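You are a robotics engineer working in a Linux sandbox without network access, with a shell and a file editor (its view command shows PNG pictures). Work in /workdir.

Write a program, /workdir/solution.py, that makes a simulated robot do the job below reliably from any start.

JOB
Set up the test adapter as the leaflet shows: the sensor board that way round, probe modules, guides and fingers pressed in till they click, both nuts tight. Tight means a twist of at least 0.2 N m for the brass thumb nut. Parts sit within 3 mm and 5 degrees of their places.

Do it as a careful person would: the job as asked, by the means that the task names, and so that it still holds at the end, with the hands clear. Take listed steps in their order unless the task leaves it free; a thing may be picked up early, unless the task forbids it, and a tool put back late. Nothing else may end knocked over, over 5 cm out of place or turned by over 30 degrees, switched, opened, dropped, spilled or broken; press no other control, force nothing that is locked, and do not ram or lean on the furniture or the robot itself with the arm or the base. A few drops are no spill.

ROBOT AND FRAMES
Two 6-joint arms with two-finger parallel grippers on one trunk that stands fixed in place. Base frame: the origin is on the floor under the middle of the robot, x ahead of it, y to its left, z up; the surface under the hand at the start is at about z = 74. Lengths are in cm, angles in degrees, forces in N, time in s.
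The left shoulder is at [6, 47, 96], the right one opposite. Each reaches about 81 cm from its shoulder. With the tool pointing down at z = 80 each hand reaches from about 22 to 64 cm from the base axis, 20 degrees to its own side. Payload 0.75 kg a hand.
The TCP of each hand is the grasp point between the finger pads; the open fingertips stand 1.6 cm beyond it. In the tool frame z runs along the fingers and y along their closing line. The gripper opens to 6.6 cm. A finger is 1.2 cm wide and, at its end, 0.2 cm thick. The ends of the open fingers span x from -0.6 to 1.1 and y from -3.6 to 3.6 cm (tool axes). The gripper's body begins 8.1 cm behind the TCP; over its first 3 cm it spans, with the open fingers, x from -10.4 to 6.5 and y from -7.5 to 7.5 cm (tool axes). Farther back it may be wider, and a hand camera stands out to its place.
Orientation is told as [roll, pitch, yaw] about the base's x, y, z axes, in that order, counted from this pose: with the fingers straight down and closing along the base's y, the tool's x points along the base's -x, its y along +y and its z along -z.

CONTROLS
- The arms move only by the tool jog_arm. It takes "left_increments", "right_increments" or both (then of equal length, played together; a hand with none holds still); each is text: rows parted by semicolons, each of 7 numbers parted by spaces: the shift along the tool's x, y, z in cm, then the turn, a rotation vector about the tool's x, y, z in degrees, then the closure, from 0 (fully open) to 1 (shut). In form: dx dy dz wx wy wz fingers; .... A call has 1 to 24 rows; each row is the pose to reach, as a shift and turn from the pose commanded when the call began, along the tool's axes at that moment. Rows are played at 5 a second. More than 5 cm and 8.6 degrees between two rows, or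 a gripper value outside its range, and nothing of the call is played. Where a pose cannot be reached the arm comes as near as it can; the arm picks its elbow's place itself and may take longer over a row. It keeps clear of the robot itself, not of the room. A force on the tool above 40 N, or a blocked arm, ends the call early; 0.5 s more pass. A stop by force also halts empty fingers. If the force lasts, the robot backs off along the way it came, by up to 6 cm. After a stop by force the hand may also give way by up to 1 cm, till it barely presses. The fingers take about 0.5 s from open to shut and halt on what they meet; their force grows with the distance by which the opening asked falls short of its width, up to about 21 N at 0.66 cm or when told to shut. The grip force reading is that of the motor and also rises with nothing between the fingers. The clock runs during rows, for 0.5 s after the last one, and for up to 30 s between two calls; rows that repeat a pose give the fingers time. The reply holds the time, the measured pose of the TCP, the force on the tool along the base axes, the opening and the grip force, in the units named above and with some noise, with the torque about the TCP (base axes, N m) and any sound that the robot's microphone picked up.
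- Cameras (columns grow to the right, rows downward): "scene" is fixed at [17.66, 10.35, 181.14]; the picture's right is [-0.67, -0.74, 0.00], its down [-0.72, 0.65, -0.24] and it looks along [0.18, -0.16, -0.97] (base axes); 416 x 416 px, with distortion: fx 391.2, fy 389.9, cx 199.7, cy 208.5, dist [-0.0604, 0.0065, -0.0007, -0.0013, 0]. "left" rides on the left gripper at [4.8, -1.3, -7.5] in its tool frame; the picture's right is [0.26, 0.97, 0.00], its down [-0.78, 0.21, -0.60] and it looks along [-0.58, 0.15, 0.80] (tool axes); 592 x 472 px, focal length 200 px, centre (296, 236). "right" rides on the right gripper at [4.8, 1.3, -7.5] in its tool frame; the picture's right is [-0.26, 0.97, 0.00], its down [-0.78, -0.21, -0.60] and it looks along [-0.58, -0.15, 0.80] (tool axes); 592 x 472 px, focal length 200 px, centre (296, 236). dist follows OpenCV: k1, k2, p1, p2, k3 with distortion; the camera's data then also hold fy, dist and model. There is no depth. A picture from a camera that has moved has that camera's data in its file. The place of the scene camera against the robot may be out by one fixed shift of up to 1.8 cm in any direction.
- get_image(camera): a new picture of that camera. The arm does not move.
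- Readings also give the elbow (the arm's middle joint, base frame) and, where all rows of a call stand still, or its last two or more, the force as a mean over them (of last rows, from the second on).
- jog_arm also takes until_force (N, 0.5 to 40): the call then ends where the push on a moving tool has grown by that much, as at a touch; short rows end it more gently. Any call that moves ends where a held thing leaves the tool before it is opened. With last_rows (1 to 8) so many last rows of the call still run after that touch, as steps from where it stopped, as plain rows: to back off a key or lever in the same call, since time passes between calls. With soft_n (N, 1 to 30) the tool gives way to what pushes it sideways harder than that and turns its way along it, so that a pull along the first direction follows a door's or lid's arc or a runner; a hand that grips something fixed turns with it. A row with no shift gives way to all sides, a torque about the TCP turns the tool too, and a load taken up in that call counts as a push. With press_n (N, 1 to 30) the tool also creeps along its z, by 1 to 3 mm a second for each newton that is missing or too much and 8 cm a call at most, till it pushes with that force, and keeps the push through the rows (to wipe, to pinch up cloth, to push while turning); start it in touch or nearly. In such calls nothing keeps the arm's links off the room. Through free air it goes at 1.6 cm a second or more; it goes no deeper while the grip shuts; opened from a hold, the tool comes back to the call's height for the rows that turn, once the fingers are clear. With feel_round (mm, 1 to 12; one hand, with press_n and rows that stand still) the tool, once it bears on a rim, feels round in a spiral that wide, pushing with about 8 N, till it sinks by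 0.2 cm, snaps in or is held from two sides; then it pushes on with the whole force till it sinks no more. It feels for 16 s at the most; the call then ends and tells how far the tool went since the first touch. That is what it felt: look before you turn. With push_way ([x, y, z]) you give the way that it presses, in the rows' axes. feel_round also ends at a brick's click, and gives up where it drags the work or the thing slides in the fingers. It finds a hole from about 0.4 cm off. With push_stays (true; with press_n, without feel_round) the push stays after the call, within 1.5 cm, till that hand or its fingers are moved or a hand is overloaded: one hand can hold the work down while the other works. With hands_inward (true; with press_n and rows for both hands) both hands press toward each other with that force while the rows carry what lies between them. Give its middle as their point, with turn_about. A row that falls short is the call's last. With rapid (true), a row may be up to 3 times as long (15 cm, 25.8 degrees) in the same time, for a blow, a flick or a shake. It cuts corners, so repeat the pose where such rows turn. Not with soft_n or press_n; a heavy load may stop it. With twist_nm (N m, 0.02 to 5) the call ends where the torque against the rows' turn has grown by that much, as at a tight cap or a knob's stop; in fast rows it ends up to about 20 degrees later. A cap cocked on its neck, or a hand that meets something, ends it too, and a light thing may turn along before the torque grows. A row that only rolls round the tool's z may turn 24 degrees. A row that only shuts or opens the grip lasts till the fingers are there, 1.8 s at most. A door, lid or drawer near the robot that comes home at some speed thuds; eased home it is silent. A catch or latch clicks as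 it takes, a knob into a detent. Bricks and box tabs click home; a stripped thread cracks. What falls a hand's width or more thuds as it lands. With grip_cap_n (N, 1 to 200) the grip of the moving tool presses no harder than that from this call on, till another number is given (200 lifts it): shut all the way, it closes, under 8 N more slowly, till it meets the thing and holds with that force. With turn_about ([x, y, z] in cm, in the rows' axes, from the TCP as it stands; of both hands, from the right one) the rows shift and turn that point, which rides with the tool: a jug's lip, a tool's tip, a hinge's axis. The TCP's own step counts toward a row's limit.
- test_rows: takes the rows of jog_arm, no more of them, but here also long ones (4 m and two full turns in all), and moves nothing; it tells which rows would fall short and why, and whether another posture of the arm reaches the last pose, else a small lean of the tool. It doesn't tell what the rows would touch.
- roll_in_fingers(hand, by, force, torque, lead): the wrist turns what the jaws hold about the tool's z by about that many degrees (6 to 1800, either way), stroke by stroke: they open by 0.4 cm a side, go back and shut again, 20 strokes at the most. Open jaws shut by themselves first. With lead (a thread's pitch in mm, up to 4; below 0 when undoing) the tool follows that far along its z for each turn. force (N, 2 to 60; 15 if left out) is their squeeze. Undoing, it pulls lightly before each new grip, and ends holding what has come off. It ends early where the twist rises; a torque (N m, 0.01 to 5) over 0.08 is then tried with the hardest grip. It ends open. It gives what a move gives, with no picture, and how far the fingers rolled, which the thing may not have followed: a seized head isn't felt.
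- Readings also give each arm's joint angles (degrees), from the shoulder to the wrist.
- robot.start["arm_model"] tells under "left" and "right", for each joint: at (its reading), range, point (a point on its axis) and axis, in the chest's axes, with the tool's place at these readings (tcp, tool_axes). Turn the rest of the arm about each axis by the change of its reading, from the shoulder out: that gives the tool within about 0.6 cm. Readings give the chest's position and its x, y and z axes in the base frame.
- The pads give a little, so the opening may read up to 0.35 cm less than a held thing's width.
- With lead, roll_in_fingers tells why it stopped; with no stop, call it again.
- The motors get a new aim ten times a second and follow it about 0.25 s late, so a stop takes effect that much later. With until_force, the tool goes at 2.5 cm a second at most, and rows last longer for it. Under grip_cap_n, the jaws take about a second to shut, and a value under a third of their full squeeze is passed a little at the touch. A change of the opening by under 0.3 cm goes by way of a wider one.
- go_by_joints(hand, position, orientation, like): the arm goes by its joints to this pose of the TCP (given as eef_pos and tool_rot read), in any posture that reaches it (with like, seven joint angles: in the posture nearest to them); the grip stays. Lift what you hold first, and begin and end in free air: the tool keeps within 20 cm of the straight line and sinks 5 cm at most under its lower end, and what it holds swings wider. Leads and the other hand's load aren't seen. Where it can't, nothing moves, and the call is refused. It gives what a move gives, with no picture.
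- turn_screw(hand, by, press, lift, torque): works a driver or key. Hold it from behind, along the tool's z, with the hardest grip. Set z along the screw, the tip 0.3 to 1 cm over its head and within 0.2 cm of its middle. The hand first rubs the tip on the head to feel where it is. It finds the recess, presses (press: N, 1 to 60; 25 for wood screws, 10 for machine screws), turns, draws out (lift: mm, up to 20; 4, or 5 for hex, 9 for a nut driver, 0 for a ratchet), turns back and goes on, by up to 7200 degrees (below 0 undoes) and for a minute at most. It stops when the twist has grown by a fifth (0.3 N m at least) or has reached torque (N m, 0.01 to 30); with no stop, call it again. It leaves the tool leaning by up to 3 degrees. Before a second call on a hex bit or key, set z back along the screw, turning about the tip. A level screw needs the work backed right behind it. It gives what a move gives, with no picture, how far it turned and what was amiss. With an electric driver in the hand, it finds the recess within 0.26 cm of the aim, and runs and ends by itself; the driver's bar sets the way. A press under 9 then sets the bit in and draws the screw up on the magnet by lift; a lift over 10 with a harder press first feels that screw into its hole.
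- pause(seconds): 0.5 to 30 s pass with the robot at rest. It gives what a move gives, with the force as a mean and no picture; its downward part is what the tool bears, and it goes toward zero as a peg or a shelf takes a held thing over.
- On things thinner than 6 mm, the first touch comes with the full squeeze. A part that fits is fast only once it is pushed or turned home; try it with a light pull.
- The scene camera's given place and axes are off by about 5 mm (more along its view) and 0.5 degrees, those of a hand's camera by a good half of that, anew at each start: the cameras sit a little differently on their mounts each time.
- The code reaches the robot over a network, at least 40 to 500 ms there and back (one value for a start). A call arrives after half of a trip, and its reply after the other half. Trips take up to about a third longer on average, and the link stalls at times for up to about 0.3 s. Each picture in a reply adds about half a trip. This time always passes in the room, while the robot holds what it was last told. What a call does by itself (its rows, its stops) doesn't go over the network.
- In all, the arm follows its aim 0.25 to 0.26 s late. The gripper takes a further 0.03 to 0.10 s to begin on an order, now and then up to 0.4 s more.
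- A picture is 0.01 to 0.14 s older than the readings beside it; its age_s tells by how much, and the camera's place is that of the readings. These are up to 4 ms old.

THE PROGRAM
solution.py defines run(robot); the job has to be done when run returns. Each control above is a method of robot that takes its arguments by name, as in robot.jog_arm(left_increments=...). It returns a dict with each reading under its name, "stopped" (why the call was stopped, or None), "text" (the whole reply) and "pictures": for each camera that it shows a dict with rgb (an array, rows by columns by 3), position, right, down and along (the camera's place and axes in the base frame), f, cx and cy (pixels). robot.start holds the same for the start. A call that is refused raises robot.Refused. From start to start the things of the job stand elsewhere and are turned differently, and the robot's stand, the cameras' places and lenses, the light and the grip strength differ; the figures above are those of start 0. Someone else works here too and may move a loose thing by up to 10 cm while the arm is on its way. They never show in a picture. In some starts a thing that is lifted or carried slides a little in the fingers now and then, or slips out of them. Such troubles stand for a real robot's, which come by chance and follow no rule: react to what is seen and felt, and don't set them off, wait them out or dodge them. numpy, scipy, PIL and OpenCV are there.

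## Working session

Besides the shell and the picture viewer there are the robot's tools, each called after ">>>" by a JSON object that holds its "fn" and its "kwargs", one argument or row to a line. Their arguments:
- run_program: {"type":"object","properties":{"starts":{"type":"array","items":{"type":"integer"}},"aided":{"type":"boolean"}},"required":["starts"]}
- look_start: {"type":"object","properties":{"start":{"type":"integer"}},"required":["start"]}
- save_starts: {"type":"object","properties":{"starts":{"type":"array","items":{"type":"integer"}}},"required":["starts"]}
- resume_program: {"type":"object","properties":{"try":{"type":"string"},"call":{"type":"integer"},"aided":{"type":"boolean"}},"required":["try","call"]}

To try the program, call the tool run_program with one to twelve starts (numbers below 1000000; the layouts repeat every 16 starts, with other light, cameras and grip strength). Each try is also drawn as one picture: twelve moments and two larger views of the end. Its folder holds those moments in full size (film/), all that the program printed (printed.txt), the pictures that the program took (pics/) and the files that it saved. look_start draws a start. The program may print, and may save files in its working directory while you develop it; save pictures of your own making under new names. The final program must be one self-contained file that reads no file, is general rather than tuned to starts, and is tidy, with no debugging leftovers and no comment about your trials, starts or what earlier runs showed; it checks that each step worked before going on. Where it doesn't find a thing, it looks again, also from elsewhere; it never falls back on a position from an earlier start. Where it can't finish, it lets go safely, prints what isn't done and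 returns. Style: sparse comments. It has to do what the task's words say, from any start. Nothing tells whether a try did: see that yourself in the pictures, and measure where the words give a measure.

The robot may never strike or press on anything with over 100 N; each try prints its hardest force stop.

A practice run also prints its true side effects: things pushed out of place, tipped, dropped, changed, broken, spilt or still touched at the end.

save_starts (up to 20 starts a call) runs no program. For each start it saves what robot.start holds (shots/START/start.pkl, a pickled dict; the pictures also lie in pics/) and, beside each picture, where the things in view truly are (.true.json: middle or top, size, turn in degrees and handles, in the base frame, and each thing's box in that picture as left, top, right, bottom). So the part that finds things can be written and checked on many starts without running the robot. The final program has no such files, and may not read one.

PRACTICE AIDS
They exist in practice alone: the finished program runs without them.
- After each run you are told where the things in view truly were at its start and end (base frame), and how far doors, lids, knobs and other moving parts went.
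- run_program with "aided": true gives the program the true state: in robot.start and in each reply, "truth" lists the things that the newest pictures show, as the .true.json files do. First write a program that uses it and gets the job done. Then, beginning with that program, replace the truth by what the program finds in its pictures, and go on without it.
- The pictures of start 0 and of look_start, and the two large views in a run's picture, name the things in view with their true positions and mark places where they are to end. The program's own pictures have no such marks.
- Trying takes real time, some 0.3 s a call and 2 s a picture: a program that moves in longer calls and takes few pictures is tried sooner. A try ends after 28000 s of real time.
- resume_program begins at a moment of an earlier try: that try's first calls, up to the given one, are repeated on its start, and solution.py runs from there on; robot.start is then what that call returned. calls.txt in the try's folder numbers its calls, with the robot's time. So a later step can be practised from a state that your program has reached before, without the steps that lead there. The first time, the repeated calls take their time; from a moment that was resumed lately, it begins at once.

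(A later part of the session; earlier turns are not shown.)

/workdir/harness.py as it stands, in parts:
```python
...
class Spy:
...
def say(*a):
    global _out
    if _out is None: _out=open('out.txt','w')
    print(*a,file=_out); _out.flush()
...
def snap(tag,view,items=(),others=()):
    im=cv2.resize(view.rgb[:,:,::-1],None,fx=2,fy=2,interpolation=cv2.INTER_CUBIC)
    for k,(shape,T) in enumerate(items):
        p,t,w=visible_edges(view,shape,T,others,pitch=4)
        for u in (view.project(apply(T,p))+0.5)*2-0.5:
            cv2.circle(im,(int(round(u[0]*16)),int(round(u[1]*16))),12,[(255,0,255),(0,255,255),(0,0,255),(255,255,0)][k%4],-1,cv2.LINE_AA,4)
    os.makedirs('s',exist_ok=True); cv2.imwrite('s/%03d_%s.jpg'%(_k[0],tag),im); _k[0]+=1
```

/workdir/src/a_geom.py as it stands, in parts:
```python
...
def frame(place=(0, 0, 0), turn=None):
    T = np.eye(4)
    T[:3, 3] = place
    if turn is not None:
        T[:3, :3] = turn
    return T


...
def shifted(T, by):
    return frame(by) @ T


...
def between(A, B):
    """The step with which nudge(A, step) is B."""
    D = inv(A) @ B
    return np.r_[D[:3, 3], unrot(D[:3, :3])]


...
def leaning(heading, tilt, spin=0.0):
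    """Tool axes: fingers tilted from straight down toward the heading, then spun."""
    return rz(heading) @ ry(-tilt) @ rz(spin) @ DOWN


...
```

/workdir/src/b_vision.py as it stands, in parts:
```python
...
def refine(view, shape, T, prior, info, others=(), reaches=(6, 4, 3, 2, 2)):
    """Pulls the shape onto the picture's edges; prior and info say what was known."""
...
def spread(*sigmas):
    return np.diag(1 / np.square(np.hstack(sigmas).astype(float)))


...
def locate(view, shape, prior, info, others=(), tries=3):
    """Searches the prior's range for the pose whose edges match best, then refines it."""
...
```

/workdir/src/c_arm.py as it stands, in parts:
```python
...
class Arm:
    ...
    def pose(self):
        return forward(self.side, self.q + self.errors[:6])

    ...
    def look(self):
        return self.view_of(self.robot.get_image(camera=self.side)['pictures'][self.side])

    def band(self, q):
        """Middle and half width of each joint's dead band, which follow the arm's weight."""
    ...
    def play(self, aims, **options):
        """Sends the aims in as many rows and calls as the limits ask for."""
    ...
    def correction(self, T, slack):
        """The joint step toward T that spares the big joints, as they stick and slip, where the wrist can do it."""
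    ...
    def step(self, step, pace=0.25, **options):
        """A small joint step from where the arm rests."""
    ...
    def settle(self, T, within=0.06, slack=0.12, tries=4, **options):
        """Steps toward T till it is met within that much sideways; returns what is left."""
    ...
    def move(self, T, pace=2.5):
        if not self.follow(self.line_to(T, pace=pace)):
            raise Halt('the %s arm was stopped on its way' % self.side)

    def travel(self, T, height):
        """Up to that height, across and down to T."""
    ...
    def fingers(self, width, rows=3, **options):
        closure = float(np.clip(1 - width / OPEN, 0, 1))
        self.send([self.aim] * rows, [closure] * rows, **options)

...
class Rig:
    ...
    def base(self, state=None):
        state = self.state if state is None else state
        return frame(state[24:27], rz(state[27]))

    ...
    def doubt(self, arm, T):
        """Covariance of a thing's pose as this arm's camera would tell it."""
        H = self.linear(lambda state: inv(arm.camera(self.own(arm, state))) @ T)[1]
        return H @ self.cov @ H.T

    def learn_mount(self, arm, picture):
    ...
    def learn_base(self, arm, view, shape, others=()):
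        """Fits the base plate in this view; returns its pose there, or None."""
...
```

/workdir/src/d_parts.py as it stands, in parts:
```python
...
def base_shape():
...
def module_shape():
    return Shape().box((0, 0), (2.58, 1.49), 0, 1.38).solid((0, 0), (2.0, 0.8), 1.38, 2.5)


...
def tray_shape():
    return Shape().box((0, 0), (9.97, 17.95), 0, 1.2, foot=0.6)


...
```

```bash
cd /workdir; cat harness.py exp.py solution.py; cat dev.py calib.py ld.py mont.py
```

```text
import glob,pickle,time,builtins,sys,traceback,os
for _f in sorted(glob.glob('/workdir/src/*.py')): exec(compile(open(_f).read(),_f,'exec'))
np.set_printoptions(precision=2,suppress=True,linewidth=190)
class Spy:
    def __init__(s,robot):
        s.robot=robot; s.start=robot.start; s.Refused=robot.Refused; s.n=0; s.f=open('log.pkl','wb'); s.t=robot.start.get('t',0)
        pickle.dump(('start',{},dict(robot.start)),s.f)
    def __getattr__(s,name):
        fn=getattr(s.robot,name)
        def call(**kw):
            try: r=fn(**kw)
            except s.Refused as e:
                pickle.dump((name,kw,{'refused':str(e)}),s.f); say('REFUSED',name,str(e)[:200]); raise
            s.n+=1; s.t=r.get('t',s.t); pickle.dump((name,kw,dict(r)),s.f); s.f.flush()
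            extra=[l for l in r['text'].split('\n') if l and 'joints allow' not in l and not l.startswith(('t:','left_','right_','chest','truth','{')) and name!='get_image']
            if extra or r['stopped']: say('   <<',s.n,name,r['stopped'],' | '.join(extra)[:260])
            return r
        return call
_out=None
def say(*a):
    global _out
    if _out is None: _out=open('out.txt','w')
    print(*a,file=_out); _out.flush()
_k=[0]
def snap(tag,view,items=(),others=()):
    im=cv2.resize(view.rgb[:,:,::-1],None,fx=2,fy=2,interpolation=cv2.INTER_CUBIC)
    for k,(shape,T) in enumerate(items):
        p,t,w=visible_edges(view,shape,T,others,pitch=4)
        for u in (view.project(apply(T,p))+0.5)*2-0.5:
            cv2.circle(im,(int(round(u[0]*16)),int(round(u[1]*16))),12,[(255,0,255),(0,255,255),(0,0,255),(255,255,0)][k%4],-1,cv2.LINE_AA,4)
    os.makedirs('s',exist_ok=True); cv2.imwrite('s/%03d_%s.jpg'%(_k[0],tag),im); _k[0]+=1
def grasp(tip,heading,tilt):
    R=leaning(heading,tilt); return frame(np.array(tip)-R@TIP,R)
def run(robot):
    robot=Spy(robot)
    L,A=Arm(robot,'left'),Arm(robot,'right'); rig=Rig([L,A],frame((58.8,-4.4,76.08)))
    for a in (L,A): say('mount',rig.learn_mount(a,robot.start['pictures'][a.side]))
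    L.travel(frame((33,25,98),leaning(-30,10)),100)
    placed=[]
    def lookbase(a,others=(),tag='base'):
        v=a.look(); T=rig.learn_base(a,v,base_shape(),list(others)+placed); say(tag,None if T is None else between(rig.base(),T),a.errors[:6],rig.state[24:]); return v,T
    for P in (frame((52,-14,92),leaning(30,15)),frame((54,-8,90),leaning(0,35)),frame((57,-16,88),leaning(80,30))):
        A.travel(P,92); say('gap',gap(A.pose,P)); v,T=lookbase(A); snap('base',v,[(base_shape(),T)] if T is not None else [])
    tray=frame((47.5,-26.3,74),rz(-16.5)); have=list(range(6)); M=module_shape()
    spot=lambda k: ((k//4-.5)*5.8,(1.5-k%4)*4.8,1.2)
    for slot,k,tilt in ((0,0,50),(1,2,48),(2,4,45)):
        G=grasp((0.3,0,0.8 if slot==0 else 1.1),0,tilt)
        A.fingers(3.2,1)
        A.travel(shifted(tray@frame(spot(k))@G,(0,0,5)),88)
        sh=tray_shape()
        for j in have: sh.add(M,spot(j))
        v=A.look(); f=locate(v,sh,tray,np.linalg.inv(rig.doubt(A,tray)+np.diag(np.square([.3,.3,.1,.2,.2,.6])))); say('tray %.2f'%f.share,between(tray,f.pose)); tray=f.pose; snap('tray',v,[(sh,tray)])
        part=tray@frame(spot(k))
        A.move(shifted(part@G,(0,0,.5))); say('move',gap(A.pose,shifted(part@G,(0,0,.5))),A.q); n=robot.n
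        say('settle',A.settle(part@G,.06,.06),robot.n-n)
        v=A.look(); f=refine(v,sh,tray,tray,spread([.1]*3,[.3]*3),reaches=(3,2,2)); say('tray %.2f'%f.share,between(tray,f.pose)); tray=f.pose; snap('pre',v,[(sh,tray)]); part=tray@frame(spot(k))
        A.fingers(0,4); say('grip',A.width,A.reply['right_gripper_force'],gap(A.pose,part@G))
        H=inv(A.pose)@part; have.remove(k)
        A.move(shifted(A.pose,(0,0,4)))
        def held(tag):
            v=A.look(); T=A.pose@H; f=refine(v,M,T,T,spread([.1]*3,[3]*3),reaches=(4,3,2,2)); say(tag,'%.2f %d'%(f.share,f.count),between(T,f.pose),A.width); snap(tag,v,[(M,f.pose)]); return v,f
        v,f=held('lifted')
        if slot==0:
            A.travel(frame((45,-5,88),leaning(0,tilt)),88)
            for P in (frame((47,1,88),leaning(-80,62)),):
                L.travel(shifted(P,(0,8,2)),95); L.move(P); snap('tenon',L.look()); L.travel(frame((33,25,98),leaning(-30,10)),90)
        seat=rig.base()@frame((0,(2.5-slot)*1.9,0))
        A.travel(shifted(seat@inv(H),(0,0,2.6)),85); say('hover',gap(A.pose,shifted(seat@inv(H),(0,0,2.6))),A.q)
        v,T=lookbase(A,[(M,A.pose@H)]); T=rig.base() if T is None else T
        f=refine(v,M,A.pose@H,A.pose@H,spread([.1]*3,[3]*3),reaches=(4,3,2,2)); say('held %.2f %d'%(f.share,f.count),between(A.pose@H,f.pose)); snap('hover',v,[(base_shape(),T),(M,f.pose)]); H=inv(A.pose)@f.pose
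        seat=T@frame((0,(2.5-slot)*1.9,0)); goal=seat@inv(H)
        n=robot.n; say('settle',A.settle(shifted(goal,(0,0,1.0)),.04,.1),robot.n-n,A.q)
        v,T2=lookbase(A,[(M,A.pose@H)]); snap('low',v,[(base_shape(),T),(M,A.pose@H)])
        def state(tag): say(tag,between(seat,A.pose@H),'e',A.aim-A.q-A.band(A.q)[0],'F',A.reply['right_ft_force'],A.width)
        for h in (.6,.3,0):
            A.step(A.correction(shifted(goal,(0,0,h)),.1)); state('h%.1f'%h)
        snap('in',A.look(),[(M,A.pose@H)])
        for F in range(8):
            d=A.load(-2.5*UP,seat[:3,3]); A.play([A.aim+d/2,A.aim+d]); state('F%.1f'%(2.5*F+2.5))
            if 'click' in A.sounds: break
        v,f=held('pressed'); say('seat err',between(seat,f.pose)); A.sounds=''
        A.play([A.q+A.band(A.q)[0]]*2); A.lean[:]=0; state('relax')
        A.fingers(1.9,3); state('open')
        A.move(shifted(A.pose,(-1.5,0,3)))
        v,T=lookbase(A,[(M,seat)]); T=rig.base() if T is None else T; seat=T@frame((0,(2.5-slot)*1.9,0)); f=refine(v,M,seat,seat,spread([.2]*3,[4]*3)); say('final %.2f'%f.share,between(seat,f.pose)); snap('final',v,[(M,f.pose)]); placed.append((M,seat))
exec(compile(open('/workdir/harness.py').read(),'/workdir/harness.py','exec'))
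exec(compile(open('/workdir/exp.py').read(),'/workdir/exp.py','exec'))
import glob, numpy as np
np.set_printoptions(precision=2,suppress=True,linewidth=170)
for _f in sorted(glob.glob('/workdir/src/*.py')): exec(compile(open(_f).read(),_f,'exec'))
from ld import *
def draw(view,items,s=2,box=None,gam=1,others=()):
    im=view.rgb[:,:,::-1]
    if gam!=1: im=(255*(im/255.)**gam).astype(np.uint8)
    x0,y0,w,h=box or (0,0,im.shape[1],im.shape[0])
    im=cv2.resize(im[y0:y0+h,x0:x0+w],None,fx=s,fy=s,interpolation=cv2.INTER_CUBIC)
    for k,(shape,T) in enumerate(items):
        p,t,w=visible_edges(view,shape,T,others,pitch=3)
        for u in (view.project(apply(T,p))+0.5-[x0,y0])*s-0.5:
            cv2.circle(im,(int(round(u[0]*16)),int(round(u[1]*16))),10,[(0,0,255),(255,0,255),(0,255,255),(255,255,0)][k%4],-1,cv2.LINE_AA,4)
    return im
def back(view,uv,z):
    d=view.pose[:3,:3]@np.r_[(np.array(uv)-view.centre)/view.focal,1]; o=view.pose[:3,3]
    return o+d*(z-o[2])/d[2]
def darkmask(view):
    g=cv2.GaussianBlur(view.rgb.max(2),(0,0),1)<75
    g=cv2.morphologyEx(g.astype(np.uint8),cv2.MORPH_OPEN,np.ones((5,5),np.uint8))
    n,l=cv2.connectedComponents(g); m=np.isin(l,[x for x in set(l[-3,:]) if x])
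    view.free[cv2.dilate(m.astype(np.uint8),np.ones((11,11),np.uint8))>0]=0
from dev import *
def fit_params(make,P,free,obs,iters=6,reach=2.5,verbose=True,others=None):
    """obs: list of [view,T]; optimises the free params and all poses."""
    P=dict(P)
    for it in range(iters):
        sh=make(P); shs=[make({**P,k:P[k]+1e-5}) for k in free]
        n=len(free); H=np.eye(n)*1e-1; g=np.zeros(n); keepd=[]
        for o in obs:
            view,T=o[0],o[1]
            eye=apply(inv(T),view.pose[:3,3]); C=inv(view.pose)@T
            p,t,w=sh.samples(eye,3/view.focal[0]); loc=apply(C,p)
            keep=(loc[:,2]>1.5)&view.sees(view.pixels(loc))&~sh.hides(eye,p,-0.025)
            ps=[s.samples(eye,3/view.focal[0])[0] for s in shs]
            if any(len(x)!=len(p) for x in ps) or keep.sum()<10: keepd.append(None); continue
            p0=p[keep]; uv,nr=edge_normals(view,C,p0,t[keep]); off,st=edge_offsets(view,uv,nr,reach)
            J=edge_jacobian(view,C,p0,nr)
            K=np.array([((view.pixels(apply(C,x[keep]))-uv)*nr).sum(1)/1e-5 for x in ps]).T
            W=w[keep]*st/(1+(off/(reach/2.5))**2)**2
            A=J.T@(J*W[:,None])+np.eye(6)*1e-2; B=J.T@(K*W[:,None]); b=J.T@(W*off); Ai=np.linalg.inv(A)
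            H+=K.T@(K*W[:,None])-B.T@Ai@B; g+=K.T@(W*off)-B.T@Ai@b; keepd.append((Ai,B,b))
        d=np.linalg.solve(H,g)
        for k,x in zip(free,d): P[k]+=x
        for o,kd in zip(obs,keepd):
            if kd: o[1]=nudge(o[1],kd[0]@(kd[2]-kd[1]@d))
    if verbose: print({k:'%.3f~%.3f'%(P[k],s) for k,s in zip(free,np.sqrt(np.diag(np.linalg.inv(H))))})
    return P
def cam_prior(view,T,own=(0.5,0.5,0.2,0.2,0.2,1),pos=0.8,ang=3.5):
    D=inv(view.pose@frame((0,0,9)))@T
    cov=np.linalg.inv(carried(spread([pos]*3,[ang]*3),D))+np.diag(np.square(own))
    return np.linalg.inv(cov)
def toolpose(r,s): return frame(r[s+'_eef_pos'],Rotation.from_euler('xyz',r[s+'_tool_rot'],degrees=True).as_matrix()@DOWN)
class R0: start=pickle.load(open('/workdir/shots/0/start.pkl','rb'))
_A={}
def view0(D,n):
    s,r,p=D[n]
    if s not in _A:
        _A[s]=Arm(R0,s); st=pickle.load(open('/workdir/rig0.pkl','rb'))[0]; _A[s].errors=st[:12] if s=='left' else st[12:24]
    _A[s].take(r); return _A[s].view_of(p)
def multi(make,P,T,views,stages,pos=.12,ang=.3):
    """one shared pose start; per-view poses tied to it by a prior"""
    from scipy.optimize import least_squares
    for free,reach in stages:
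        for it in range(5):
            sh=make(P); shs=[make({**P,k:P[k]+1e-5}) for k in free]; n=len(free); H=np.eye(n+3)*.3; g=np.zeros(n+3)
            for view in views:
                eye=apply(inv(T),view.pose[:3,3]); C=inv(view.pose)@T
                p,t,w=sh.samples(eye,3/view.focal[0]); loc=apply(C,p)
                keep=(loc[:,2]>1.5)&view.sees(view.pixels(loc))&~sh.hides(eye,p,-0.025)
                ps=[s.samples(eye,3/view.focal[0])[0] for s in shs]
                if any(len(x)!=len(p) for x in ps) or keep.sum()<10: continue
                p0=p[keep]; uv,nr=edge_normals(view,C,p0,t[keep]); off,st=edge_offsets(view,uv,nr,reach)
                J=edge_jacobian(view,C,p0,nr)
                K=np.c_[np.array([((view.pixels(apply(C,x[keep]))-uv)*nr).sum(1)/1e-5 for x in ps]).T.reshape(len(uv),n),J[:,[0,1,5]]]
                W=w[keep]*st/(1+(off/(reach/2.2))**2)**2
                A=J.T@(J*W[:,None])+spread([pos]*3,[ang]*3)*8; B=J.T@(K*W[:,None]); b=J.T@(W*off); Ai=np.linalg.inv(A)
                H+=K.T@(K*W[:,None])-B.T@Ai@B; g+=K.T@(W*off)-B.T@Ai@b
            d=np.linalg.solve(H,g); P={**P,**{k:P[k]+x for k,x in zip(free,d)}}; T=nudge(T,np.array([d[n],d[n+1],0,0,0,d[n+2]]))
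    print(' '.join('%s=%.2f~%.2f'%(k,P[k],s) for k,s in zip(free,np.sqrt(np.diag(np.linalg.inv(H))))),T[:3,3],'%.2f'%yaw_of(T))
    return P,T
import pickle, numpy as np, cv2
from mont import mont
np.set_printoptions(precision=2,suppress=True,linewidth=170)
def logs():
    D={}
    for n,s,r,p in pickle.load(open('/workdir/runs/005_start0/log.pkl','rb')): D['a'+n]=(s,r,p)
    for n,s,r,p in pickle.load(open('/workdir/runs/006_start0/log.pkl','rb'))[0]: D[n]=(s,r,p)
    return D
def crop(im,x,y,w,h,s,gam=1,grid=0):
    c=im[max(y,0):y+h,max(x,0):x+w,::-1]
    if gam!=1: c=(255*(c/255.)**gam).astype(np.uint8)
    c=cv2.resize(c,None,fx=s,fy=s,interpolation=cv2.INTER_CUBIC)
    return c
import sys, cv2, numpy as np
def mont(files, out, cols=4, scale=1.0, labels=None):
    ims=[cv2.imread(f) if isinstance(f,str) else f for f in files]
    ims=[cv2.resize(i,None,fx=scale,fy=scale,interpolation=cv2.INTER_CUBIC) for i in ims]
    h=max(i.shape[0] for i in ims); w=max(i.shape[1] for i in ims)
    rows=(len(ims)+cols-1)//cols
    M=np.zeros((rows*h,cols*w,3),np.uint8)
    for k,i in enumerate(ims):
        r,c=divmod(k,cols); M[r*h:r*h+i.shape[0],c*w:c*w+i.shape[1]]=i
        l=labels[k] if labels else (files[k].split('/')[-1] if isinstance(files[k],str) else str(k))
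        cv2.putText(M,str(l),(c*w+3,r*h+14),0,0.45,(0,255,255),1)
    cv2.imwrite(out,M)
if __name__=='__main__':
    mont(sys.argv[4:],sys.argv[1],int(sys.argv[2]),float(sys.argv[3]))
```

View /workdir/start0/pics/000_scene.png

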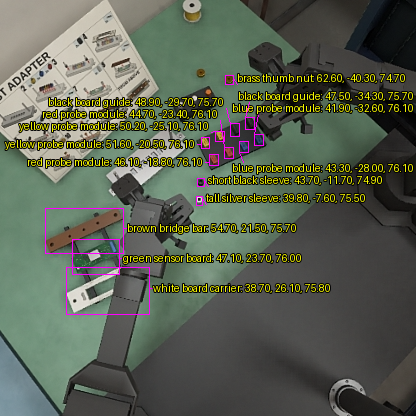

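```bash
cd /workdir; ls runs; cat runs/010_start0/out.txt; ls runs/010_start0 runs/010_start0/s runs/010_start0/film; ls v | head -80; cat shots/0/pics/*scene*.true.json | head -c 3000
```

```text
002_start7
003_start0
004_start1
004_start2
004_start3
004_start4
004_start5
004_start6
004_start7
004_start8
005_start0
006_start0
007_start0
008_start0
008_start1
008_start2
008_start3
009_start0
010_start0
mount True
mount True
   << 2 jog_arm None left joints allow a turn about the tool's z of: [180.0, -160.0]
   << 4 jog_arm None right joints allow a turn about the tool's z of: [160.0, -180.0]
gap [-0.04 -0.    0.19  0.17 -0.28  0.08]
base [ 0.    0.   -0.01 -0.02 -0.04  0.  ] [-0.16 -0.23 -0.13  2.12 -2.03  3.65] [58.74 -3.71 76.08  1.09]
   << 6 jog_arm None right joints allow a turn about the tool's z of: [110.0, -230.0]
gap [-0.02 -0.03 -0.2  -0.33  0.33  0.03]
base [ 0.02 -0.01 -0.01 -0.   -0.08 -0.02] [-0.09 -0.2  -0.03  1.88 -2.43  4.48] [58.99 -3.73 76.08  0.32]
   << 8 jog_arm None right joints allow a turn about the tool's z of: [190.0, -150.0]
   << 9 jog_arm None right joints allow a turn about the tool's z of: [240.0, -100.0]
gap [ 0.04 -0.01  0.04 -0.01 -0.12 -0.06]
base [ 0.02  0.04 -0.02  0.03 -0.1   0.06] [-0.1  -0.23  0.06  1.82 -2.53  4.47] [59.01 -3.72 76.08  0.43]
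   << 11 jog_arm None right joints allow a turn about the tool's z of: [240.0, -100.0]
   << 12 jog_arm None right joints allow a turn about the tool's z of: [190.0, -150.0]
   << 13 jog_arm None right joints allow a turn about the tool's z of: [50.0, -290.0]
   << 14 jog_arm None right joints allow a turn about the tool's z of: [50.0, -290.0]
tray 0.66 [-0.08  0.11 -0.1   0.04  0.12  0.13]
   << 16 jog_arm None right joints allow a turn about the tool's z of: [40.0, -300.0]
move [-0.04 -0.03 -0.13 -0.03 -0.09 -0.04] [ 52.69  40.69 103.41 -79.33  49.39 126.75]
   << 17 jog_arm None right joints allow a turn about the tool's z of: [40.0, -300.0]
   << 18 jog_arm None right joints allow a turn about the tool's z of: [40.0, -300.0]
   << 19 jog_arm None right joints allow a turn about the tool's z of: [40.0, -300.0]
   << 20 jog_arm None right joints allow a turn about the tool's z of: [40.0, -300.0]
settle [ 0.02  0.11  0.01  0.48 -0.1   0.3 ] 4
tray 0.57 [ 0.1  -0.02 -0.02  0.01 -0.06  0.01]
   << 22 jog_arm None right joints allow a turn about the tool's z of: [40.0, -300.0]
grip 1.44 20.3 [ 0.11  0.05 -0.04  0.31  0.18  0.54]
   << 23 jog_arm None right joints allow a turn about the tool's z of: [50.0, -290.0]
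lifted 0.70 16 [ 0.04 -0.05  0.04  0.13  0.3   1.21] 1.44
   << 25 jog_arm None right joints allow a turn about the tool's z of: [80.0, -270.0]
   << 26 jog_arm None left joints allow a turn about the tool's z of: [110.0, -240.0]
   << 27 jog_arm None left joints allow a turn about the tool's z of: [50.0, -290.0]
   << 28 jog_arm None left joints allow a turn about the tool's z of: [60.0, -290.0]
   << 30 jog_arm None left joints allow a turn about the tool's z of: [110.0, -230.0]
   << 31 jog_arm None left joints allow a turn about the tool's z of: [180.0, -160.0]
   << 32 jog_arm None right hand out of reach, approached as far as the arm can: row 15 (row 15: joint 2 at its end (1 is at the shoulder); short by 0.9 cm and 1.0 degrees) | right joints allow a turn about the tool's z of: [110.0, -240.0]
runs/010_start0:
calls.txt
film
film.png
log.pkl
out.txt
pics
printed.txt
s
solution.py

runs/010_start0/film:
00_0s.png
01_5s.png
02_12s.png
03_21s.png
04_26s.png
05_34s.png
06_40s.png
07_46s.png
08_53s.png
09_58s.png
10_65s.png
11_65s.png

runs/010_start0/s:
000_base.jpg
001_base.jpg
002_base.jpg
003_tray.jpg
004_pre.jpg
005_lifted.jpg
006_tenon.jpg
a.png
b.png
c.png
{"time_s": 0.0, "things": [{"name": "white board carrier", "centre": [38.7, 26.1, 75.8], "size": [21.6, 5.6, 1.3], "yaw": -106.0, "tilt": 0, "foot_top_z": [75.2, 76.4], "box": [66, 267, 149, 314]}, {"name": "green sensor board", "centre": [47.1, 23.7, 76.0], "size": [12.4, 4.6, 1.6], "yaw": -106.0, "tilt": 0, "foot_top_z": [75.2, 76.8], "box": [72, 239, 119, 274]}, {"name": "brown bridge bar", "centre": [54.7, 21.5, 75.7], "size": [21.6, 3.6, 1.0], "yaw": -106.0, "tilt": 0, "foot_top_z": [75.2, 76.2], "box": [45, 208, 123, 253]}, {"name": "short black sleeve", "centre": [43.7, -11.7, 74.9], "size": [1.8, 1.8,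 1.8], "yaw": -129.0, "tilt": 0, "foot_top_z": [74.0, 75.8], "box": [197, 178, 204, 186]}, {"name": "tall silver sleeve", "centre": [43.5, -0.1, 75.5], "size": [1.8, 1.8, 3.0], "yaw": -101.0, "tilt": 0, "foot_top_z": [74.0, 77.0]}, {"name": "short black sleeve", "centre": [50.0, 2.5, 74.9], "size": [1.8, 1.8, 1.8], "yaw": -61.0, "tilt": 0, "foot_top_z": [74.0, 75.8]}, {"name": "tall silver sleeve", "centre": [39.8, -7.6, 75.5], "size": [1.8, 1.8, 3.0], "yaw": -73.0, "tilt": 0, "foot_top_z": [74.0, 77.0], "box": [196, 196, 202, 205]}, {"name": "red probe module", "centre": [46.1, -18.8, 76.1], "size": [1.5, 2.6, 3.2], "yaw": -107.0, "tilt": 0, "foot_top_z": [74.5, 77.7], "box": [209, 154, 218, 165]}, {"name": "blue probe module", "centre": [43.3, -28.0, 76.1], "size": [1.5, 2.6, 3.2], "yaw": -107.0, "tilt": 0, "foot_top_z": [74.5, 77.7], "box": [239, 141, 248, 152]}, {"name": "yellow probe module", "centre": [51.6, -20.5, 76.1], "size": [1.5, 2.6, 3.2], "yaw": -107.0, "tilt": 0, "foot_top_z": [74.5, 77.7], "box": [201, 137, 209, 148]}, {"name": "yellow probe module", "centre": [50.2, -25.1, 76.1], "size": [1.5, 2.6, 3.2], "yaw": -107.0, "tilt": 0, "foot_top_z": [74.5, 77.7], "box": [215, 131, 224, 141]}, {"name": "red probe module", "centre": [44.7, -23.4, 76.1], "size": [1.5, 2.6, 3.2], "yaw": -107.0, "tilt": 0, "foot_top_z": [74.5, 77.7], "box": [224, 147, 233, 158]}, {"name": "blue probe module", "centre": [41.9, -32.6, 76.1], "size": [1.5, 2.6, 3.2], "yaw": -107.0, "tilt": 0, "foot_top_z": [74.5, 77.7], "box": [254, 134, 263, 145]}, {"name": "black board guide", "centre": [48.9, -29.7, 75.7], "size": [1.2, 3.2, 2.2], "yaw": -107.0, "tilt": 0, "foot_top_z": [74.6, 76.8], "box": [230, 123, 239, 136]}, {"name": "brass thumb nut", "centre": [62.6, -40.3, 74.7], "size": [2.6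, 2.6, 1.4], "yaw": -94.0, "tilt": 0, "foot_top_z": [74.0, 75.4], "box": [225, 75, 233, 84]}, {"name": "black board guide", "centre": [47.5, -34.3, 75.7], "size": [1.2, 3.2, 2.2], "yaw": -107.0, "tilt": 0, "foot_top_z": [74.6, 76.8], "box": [245, 117, 254, 129]}]}
```

```bash
cd /workdir; python3 mont.py v/a.png 2 0.65 runs/010_start0/s/000_base.jpg runs/010_start0/s/001_base.jpg runs/010_start0/s/002_base.jpg runs/010_start0/s/003_tray.jpg; python3 mont.py v/b.png 2 1.8 runs/003_start0/pics/004_scene.png $(ls runs/004_start2/pics/*_scene.png | tail -1)
```

```text
(no output)
```

View /workdir/v/a.png

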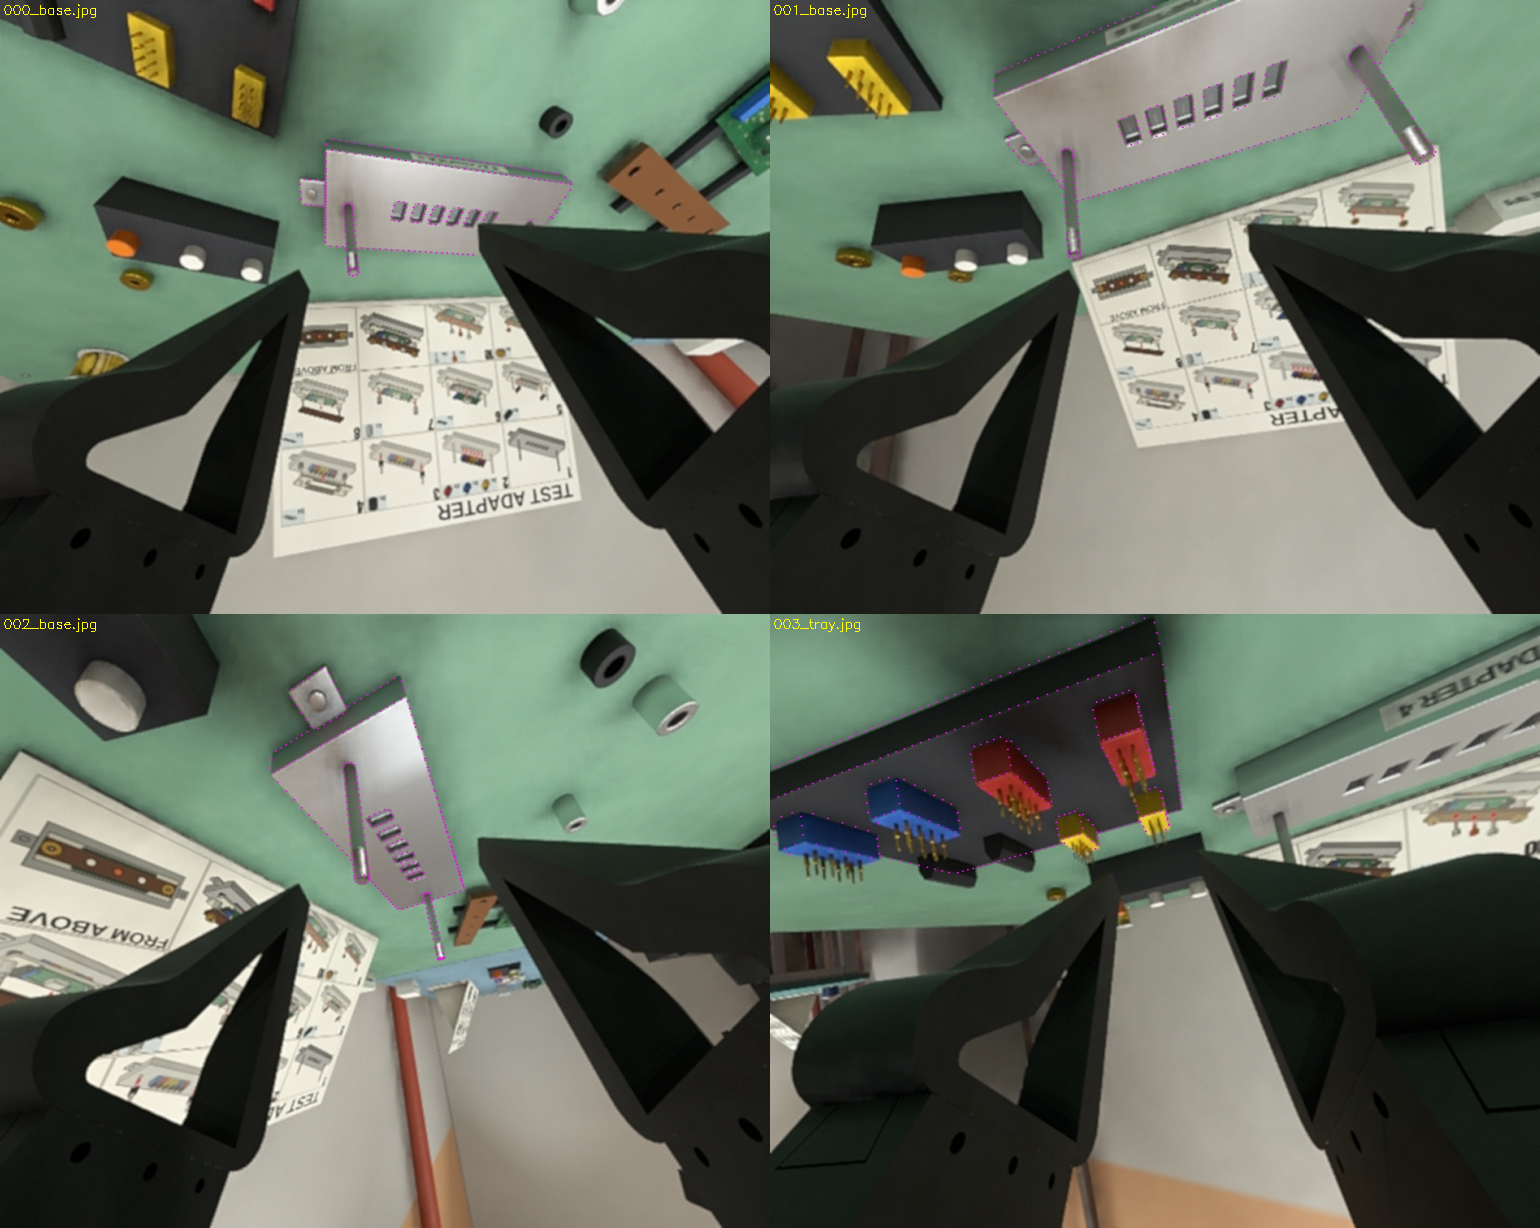

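View /workdir/v/b.png

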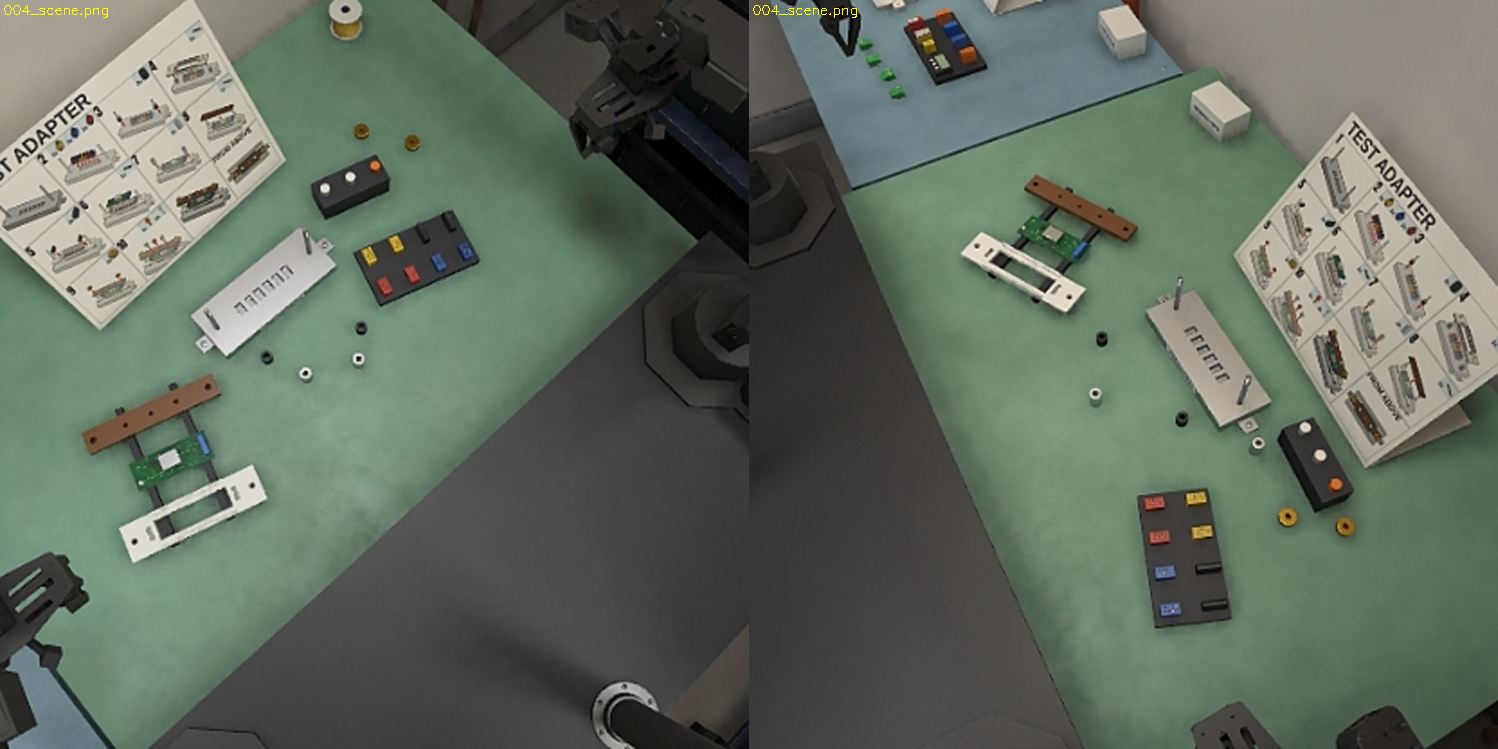

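```bash
cd /workdir; cat runs/010_start0/calls.txt | head -8; python3 - <<'E'
import pickle
f=open('runs/010_start0/log.pkl','rb')
L=[]
while True:
    try: L.append(pickle.load(f))
    except EOFError: break
print(len(L)); print(L[22][2]['text']); print(L[22][2].keys()); print(L[0][2].keys())
E
cat >> harness.py <<'E'
def grasp(tip,heading,tilt,spin=0):
    R=leaning(heading,tilt,spin); return frame(np.array(tip,float)-R@TIP,R)
class _P(pickle.Pickler):
    def persistent_id(s,o): return 'robot' if isinstance(o,Spy) else None
class _U(pickle.Unpickler):
    def persistent_load(s,p): return s.robot
    def find_class(s,m,n): return globals()[n] if n in globals() and isinstance(globals()[n],type) and not m.startswith('numpy') else super().find_class(m,n)
import types
_mod=types.ModuleType('devsol'); sys.modules['devsol']=_mod
def save(robot,tag,state):
    for k,v in list(globals().items()):
        if isinstance(v,type) and v.__module__ in ('builtins',globals().get('__name__'),'devsol') and k==v.__name__ and k not in dir(builtins): v.__module__='devsol'; setattr(_mod,k,v)
    with open('ck_%s.pkl'%tag,'wb') as f: _P(f).dump(state)
    say('CHECKPOINT',tag,'call',robot.n,'t',robot.t)
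def load(robot,run,tag):
    u=_U(open('/workdir/runs/%s/ck_%s.pkl'%(run,tag),'rb')); u.robot=robot; return u.load()
E
cat > exp.py <<'E'
class W: pass
def lookbase(w,a,others=(),tag='base'):
    v=a.look(); T=w.rig.learn_base(a,v,base_shape(),list(others)+w.placed); say(tag,None if T is None else between(w.rig.base(),T),a.errors[:6],w.rig.state[24:]); return v,(w.rig.base() if T is None else T)
def run(robot):
    robot=Spy(robot); w=W()
    L,A=w.L,w.A=Arm(robot,'left'),Arm(robot,'right'); rig=w.rig=Rig([L,A],frame((58.8,-4.4,76.08)))
    for a in (L,A): say('mount',rig.learn_mount(a,robot.start['pictures'][a.side]))
    w.placed=[]
    for P in (frame((52,6,92),leaning(-30,15)),frame((54,0,90),leaning(0,35)),frame((57,8,88),leaning(-80,30))):
        L.travel(P,92); lookbase(w,L)
    L.travel(frame((33,25,98),leaning(-30,10)),100)
    for P in (frame((52,-14,92),leaning(30,15)),frame((54,-8,90),leaning(0,35)),frame((57,-16,88),leaning(80,30))):
        A.travel(P,92); lookbase(w,A)
    w.tray=frame((47.5,-26.3,74),rz(-16.5)); w.have=list(range(6))
    save(robot,'calib',w)
    for slot,k,G in ((0,0,grasp((0.1,0.17,0.8),60,44)),(5,3,grasp((0.3,0,1.1),0,28)),(4,1,grasp((0.3,0,1.1),0,34))):
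        module(robot,w,slot,k,G); save(robot,'m%d'%slot,w)
spot=lambda k: ((k//4-.5)*5.8,(1.5-k%4)*4.8,1.2)
def module(robot,w,slot,k,G):
        A,L,rig,tray,M=w.A,w.L,w.rig,w.tray,module_shape()
        say('== slot',slot)
        wide=2.6*abs(G[0,1])+1.5*abs(G[1,1])
        A.fingers(wide+1.6,1)
        A.travel(shifted(tray@frame(spot(k))@G,(0,0,5)),88)
        sh=tray_shape()
        for j in w.have: sh.add(M,spot(j))
        v=A.look(); f=locate(v,sh,tray,np.linalg.inv(rig.doubt(A,tray)+np.diag(np.square([.3,.3,.1,.2,.2,.6])))); say('tray %.2f'%f.share,between(tray,f.pose)); tray=f.pose
        part=tray@frame(spot(k))
        A.move(part@G); say('move',gap(A.pose,part@G),A.q)
        v=A.look(); f=refine(v,sh,tray,tray,spread([.1]*3,[.3]*3),reaches=(3,2,2)); say('tray %.2f'%f.share,between(tray,f.pose)); w.tray=tray=f.pose; snap('pre',v,[(sh,tray)]); part=tray@frame(spot(k))
        n=robot.n; say('settle',A.settle(part@G,.1,.08,2),robot.n-n)
        A.fingers(0,4); say('grip',A.width,A.reply['right_gripper_force'],gap(A.pose,part@G))
        H=inv(A.pose)@part; w.have.remove(k)
        A.move(shifted(A.pose,(0,0,4)))
        def held(tag):
            v=A.look(); T=A.pose@H; f=refine(v,M,T,T,spread([.1]*3,[3]*3),reaches=(4,3,2,2)); say(tag,'%.2f %d'%(f.share,f.count),between(T,f.pose),A.width); snap(tag,v,[(M,f.pose)]); return v,f
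        v,f=held('lifted')
        seat=rig.base()@frame((0,(2.5-slot)*1.9,0))
        A.travel(shifted(seat@inv(H),(0,0,2.6)),88); say('hover',gap(A.pose,shifted(seat@inv(H),(0,0,2.6))),A.q)
        v,T=lookbase(w,A,[(M,A.pose@H)])
        f=refine(v,M,A.pose@H,A.pose@H,spread([.1]*3,[3]*3),reaches=(4,3,2,2)); say('held %.2f %d'%(f.share,f.count),between(A.pose@H,f.pose)); snap('hover',v,[(base_shape(),T),(M,f.pose)]); H=inv(A.pose)@f.pose
        seat=T@frame((0,(2.5-slot)*1.9,0)); goal=seat@inv(H)
        def state(tag): say(tag,between(seat,A.pose@H),'e',A.aim-A.q-A.band(A.q)[0],'F',A.reply['right_ft_force'],A.width)
        A.move(shifted(goal,(0,0,1.0))); state('moved')
        n=robot.n; say('settle',A.settle(shifted(goal,(0,0,1.0)),.05,.1,3),robot.n-n,A.q)
        for h in (.6,.3,0):
            A.step(A.correction(shifted(goal,(0,0,h)),.1)); state('h%.1f'%h)
        held('in')
        for F in range(8):
            d=A.load(-2.5*UP,seat[:3,3]); A.play([A.aim+d/2,A.aim+d]); state('F%.1f'%(2.5*F+2.5))
            if 'click' in A.sounds: break
        v,f=held('pressed'); say('seat err',between(seat,f.pose),A.sounds); A.sounds=''
        A.play([A.q+A.band(A.q)[0]]*2); A.lean[:]=0; state('relax')
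        A.fingers(wide+.4,3); state('open')
        A.move(shifted(A.pose,(0,0,1.5)-2*A.pose[:3,2]))
        v,T=lookbase(w,A,[(M,seat)]); seat=T@frame((0,(2.5-slot)*1.9,0)); f=refine(v,M,seat,seat,spread([.2]*3,[4]*3)); say('final %.2f'%f.share,between(seat,f.pose)); snap('final',v,[(M,f.pose)]); w.placed.append((M,seat))
E
```

```text
1 1.1 s go_by_joints
2 4.3 s jog_arm
3 5.1 s go_by_joints
4 8.2 s jog_arm
5 8.3 s get_image
6 12.2 s jog_arm
7 12.2 s get_image
8 16.9 s jog_arm
33
t: 41.4
left_eef_pos: [33.06, 25.1, 97.61]
left_tool_rot: [0.2, -9.6, -29.9]
left_ft_force: [-0.5, 0.7, 0.5]
left_mean force: [-0.83, 0.41, 0.43]
left_moment: [0.0, 0.02, 0.01]
left_width: 6.6
left_gripper_force: 0.1
left_joint angles: [40.1, -5.7, 0.0, 113.4, -2.1, 63.0, 11.0]
left_elbow: [8.35, 45.13, 126.33]
right_eef_pos: [46.3, -18.75, 77.78]
right_tool_rot: [-8.9, -52.4, -7.0]
right_ft_force: [-0.9, -0.6, 2.3]
right_mean force: [-0.44, -1.66, 2.81]
right_moment: [0.17, 0.19, 0.06]
right_width: 1.44
right_gripper_force: 20.3
right_joint angles: [52.9, 41.8, 0.0, 103.1, -79.8, 50.0, 127.9]
right_elbow: [20.8, -27.63, 114.45]
right joints allow a turn about the tool's z of: [40.0, -300.0]
chest position: [-0.02, 0.01, 96.01]
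chest axes: [[1.0, 0.0, 0.0], [0.0, 1.0, 0.0], [0.0, 0.0, 1.0]]
dict_keys(['stopped', 'text', 't', 'left_eef_pos', 'left_tool_rot', 'left_ft_force', 'left_mean force', 'left_moment', 'left_width', 'left_gripper_force', 'left_joint angles', 'left_elbow', 'right_eef_pos', 'right_tool_rot', 'right_ft_force', 'right_mean force', 'right_moment', 'right_width', 'right_gripper_force', 'right_joint angles', 'right_elbow', "right joints allow a turn about the tool's z of", 'chest position', 'chest axes', 'pictures'])
dict_keys(['stopped', 'text', 't', 'left_eef_pos', 'left_tool_rot', 'left_ft_force', 'left_moment', 'left_width', 'left_gripper_force', 'left_joint angles', 'left_elbow', 'right_eef_pos', 'right_tool_rot', 'right_ft_force', 'right_moment', 'right_width', 'right_gripper_force', 'right_joint angles', 'right_elbow', 'chest position', 'chest axes', 'pictures', 'arm_model'])
```

>>> {"fn": "run_program", "kwargs": {
  "starts": [0]
}}

```text
start 0: the program ran to its end; ended at 153 s after 115 calls; force stops 0; side effects: none; picture: runs/011_start0/film.png
truly, at the start (base frame, cm): white board carrier middle [38.7, 26.1, 75.8], turned -106.0 degrees; green sensor board middle [47.1, 23.7, 76.0], turned -106.0 degrees; brown bridge bar middle [54.7, 21.5, 75.7], turned -106.0 degrees; short black sleeve middle [43.7, -11.7, 74.9], turned -129.0 degrees; tall silver sleeve middle [43.5, -0.1, 75.5], turned -101.0 degrees; short black sleeve middle [50.0, 2.5, 74.9], turned -61.0 degrees; tall silver sleeve middle [39.8, -7.6, 75.5], turned -73.0 degrees; red probe module middle [46.1, -18.8, 76.1], turned -107.0 degrees; blue probe module middle [43.3, -28.0, 76.1], turned -107.0 degrees; yellow probe module middle [51.6, -20.5, 76.1], turned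 -107.0 degrees; yellow probe module middle [50.2, -25.1, 76.1], turned -107.0 degrees; red probe module middle [44.7, -23.4, 76.1], turned -107.0 degrees; blue probe module middle [41.9, -32.6, 76.1], turned -107.0 degrees; black board guide middle [48.9, -29.7, 75.7], turned -107.0 degrees; brass thumb nut middle [62.6, -40.3, 74.7], turned -94.0 degrees; black board guide middle [47.5, -34.3, 75.7], turned -107.0 degrees
truly, at the end (base frame, cm): white board carrier middle [38.7, 26.1, 75.8], turned -106.0 degrees; green sensor board middle [47.1, 23.7, 76.0], turned -106.0 degrees; brown bridge bar middle [54.7, 21.5, 75.7], turned -106.0 degrees; short black sleeve middle [43.7, -11.7, 74.9], turned -129.0 degrees; tall silver sleeve middle [43.5, -0.1, 75.5], turned -101.0 degrees; short black sleeve middle [50.0, 2.5, 74.9], turned -61.0 degrees; tall silver sleeve middle [39.8, -7.6, 75.5], turned -73.0 degrees; red probe module middle [58.3, 0.1, 77.6], turned -90.0 degrees; yellow probe module middle [51.7, -20.6, 76.1], turned -107.0 degrees; yellow probe module middle [50.3, -25.1, 76.1], turned -107.0 degrees; red probe module middle [57.7, -7.1, 77.7], turned -91.0 degrees; blue probe module middle [58.5, -9.1, 77.2], turned -89.0 degrees; black board guide middle [48.9, -29.7, 75.7], turned -107.0 degrees; brass thumb nut middle [62.6, -40.3, 74.7], turned -94.0 degrees; black board guide middle [47.5, -34.3, 75.7], turned -107.0 degrees; brass thumb nut middle [70.1, -35.4, 74.7], turned -105.0 degrees
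```

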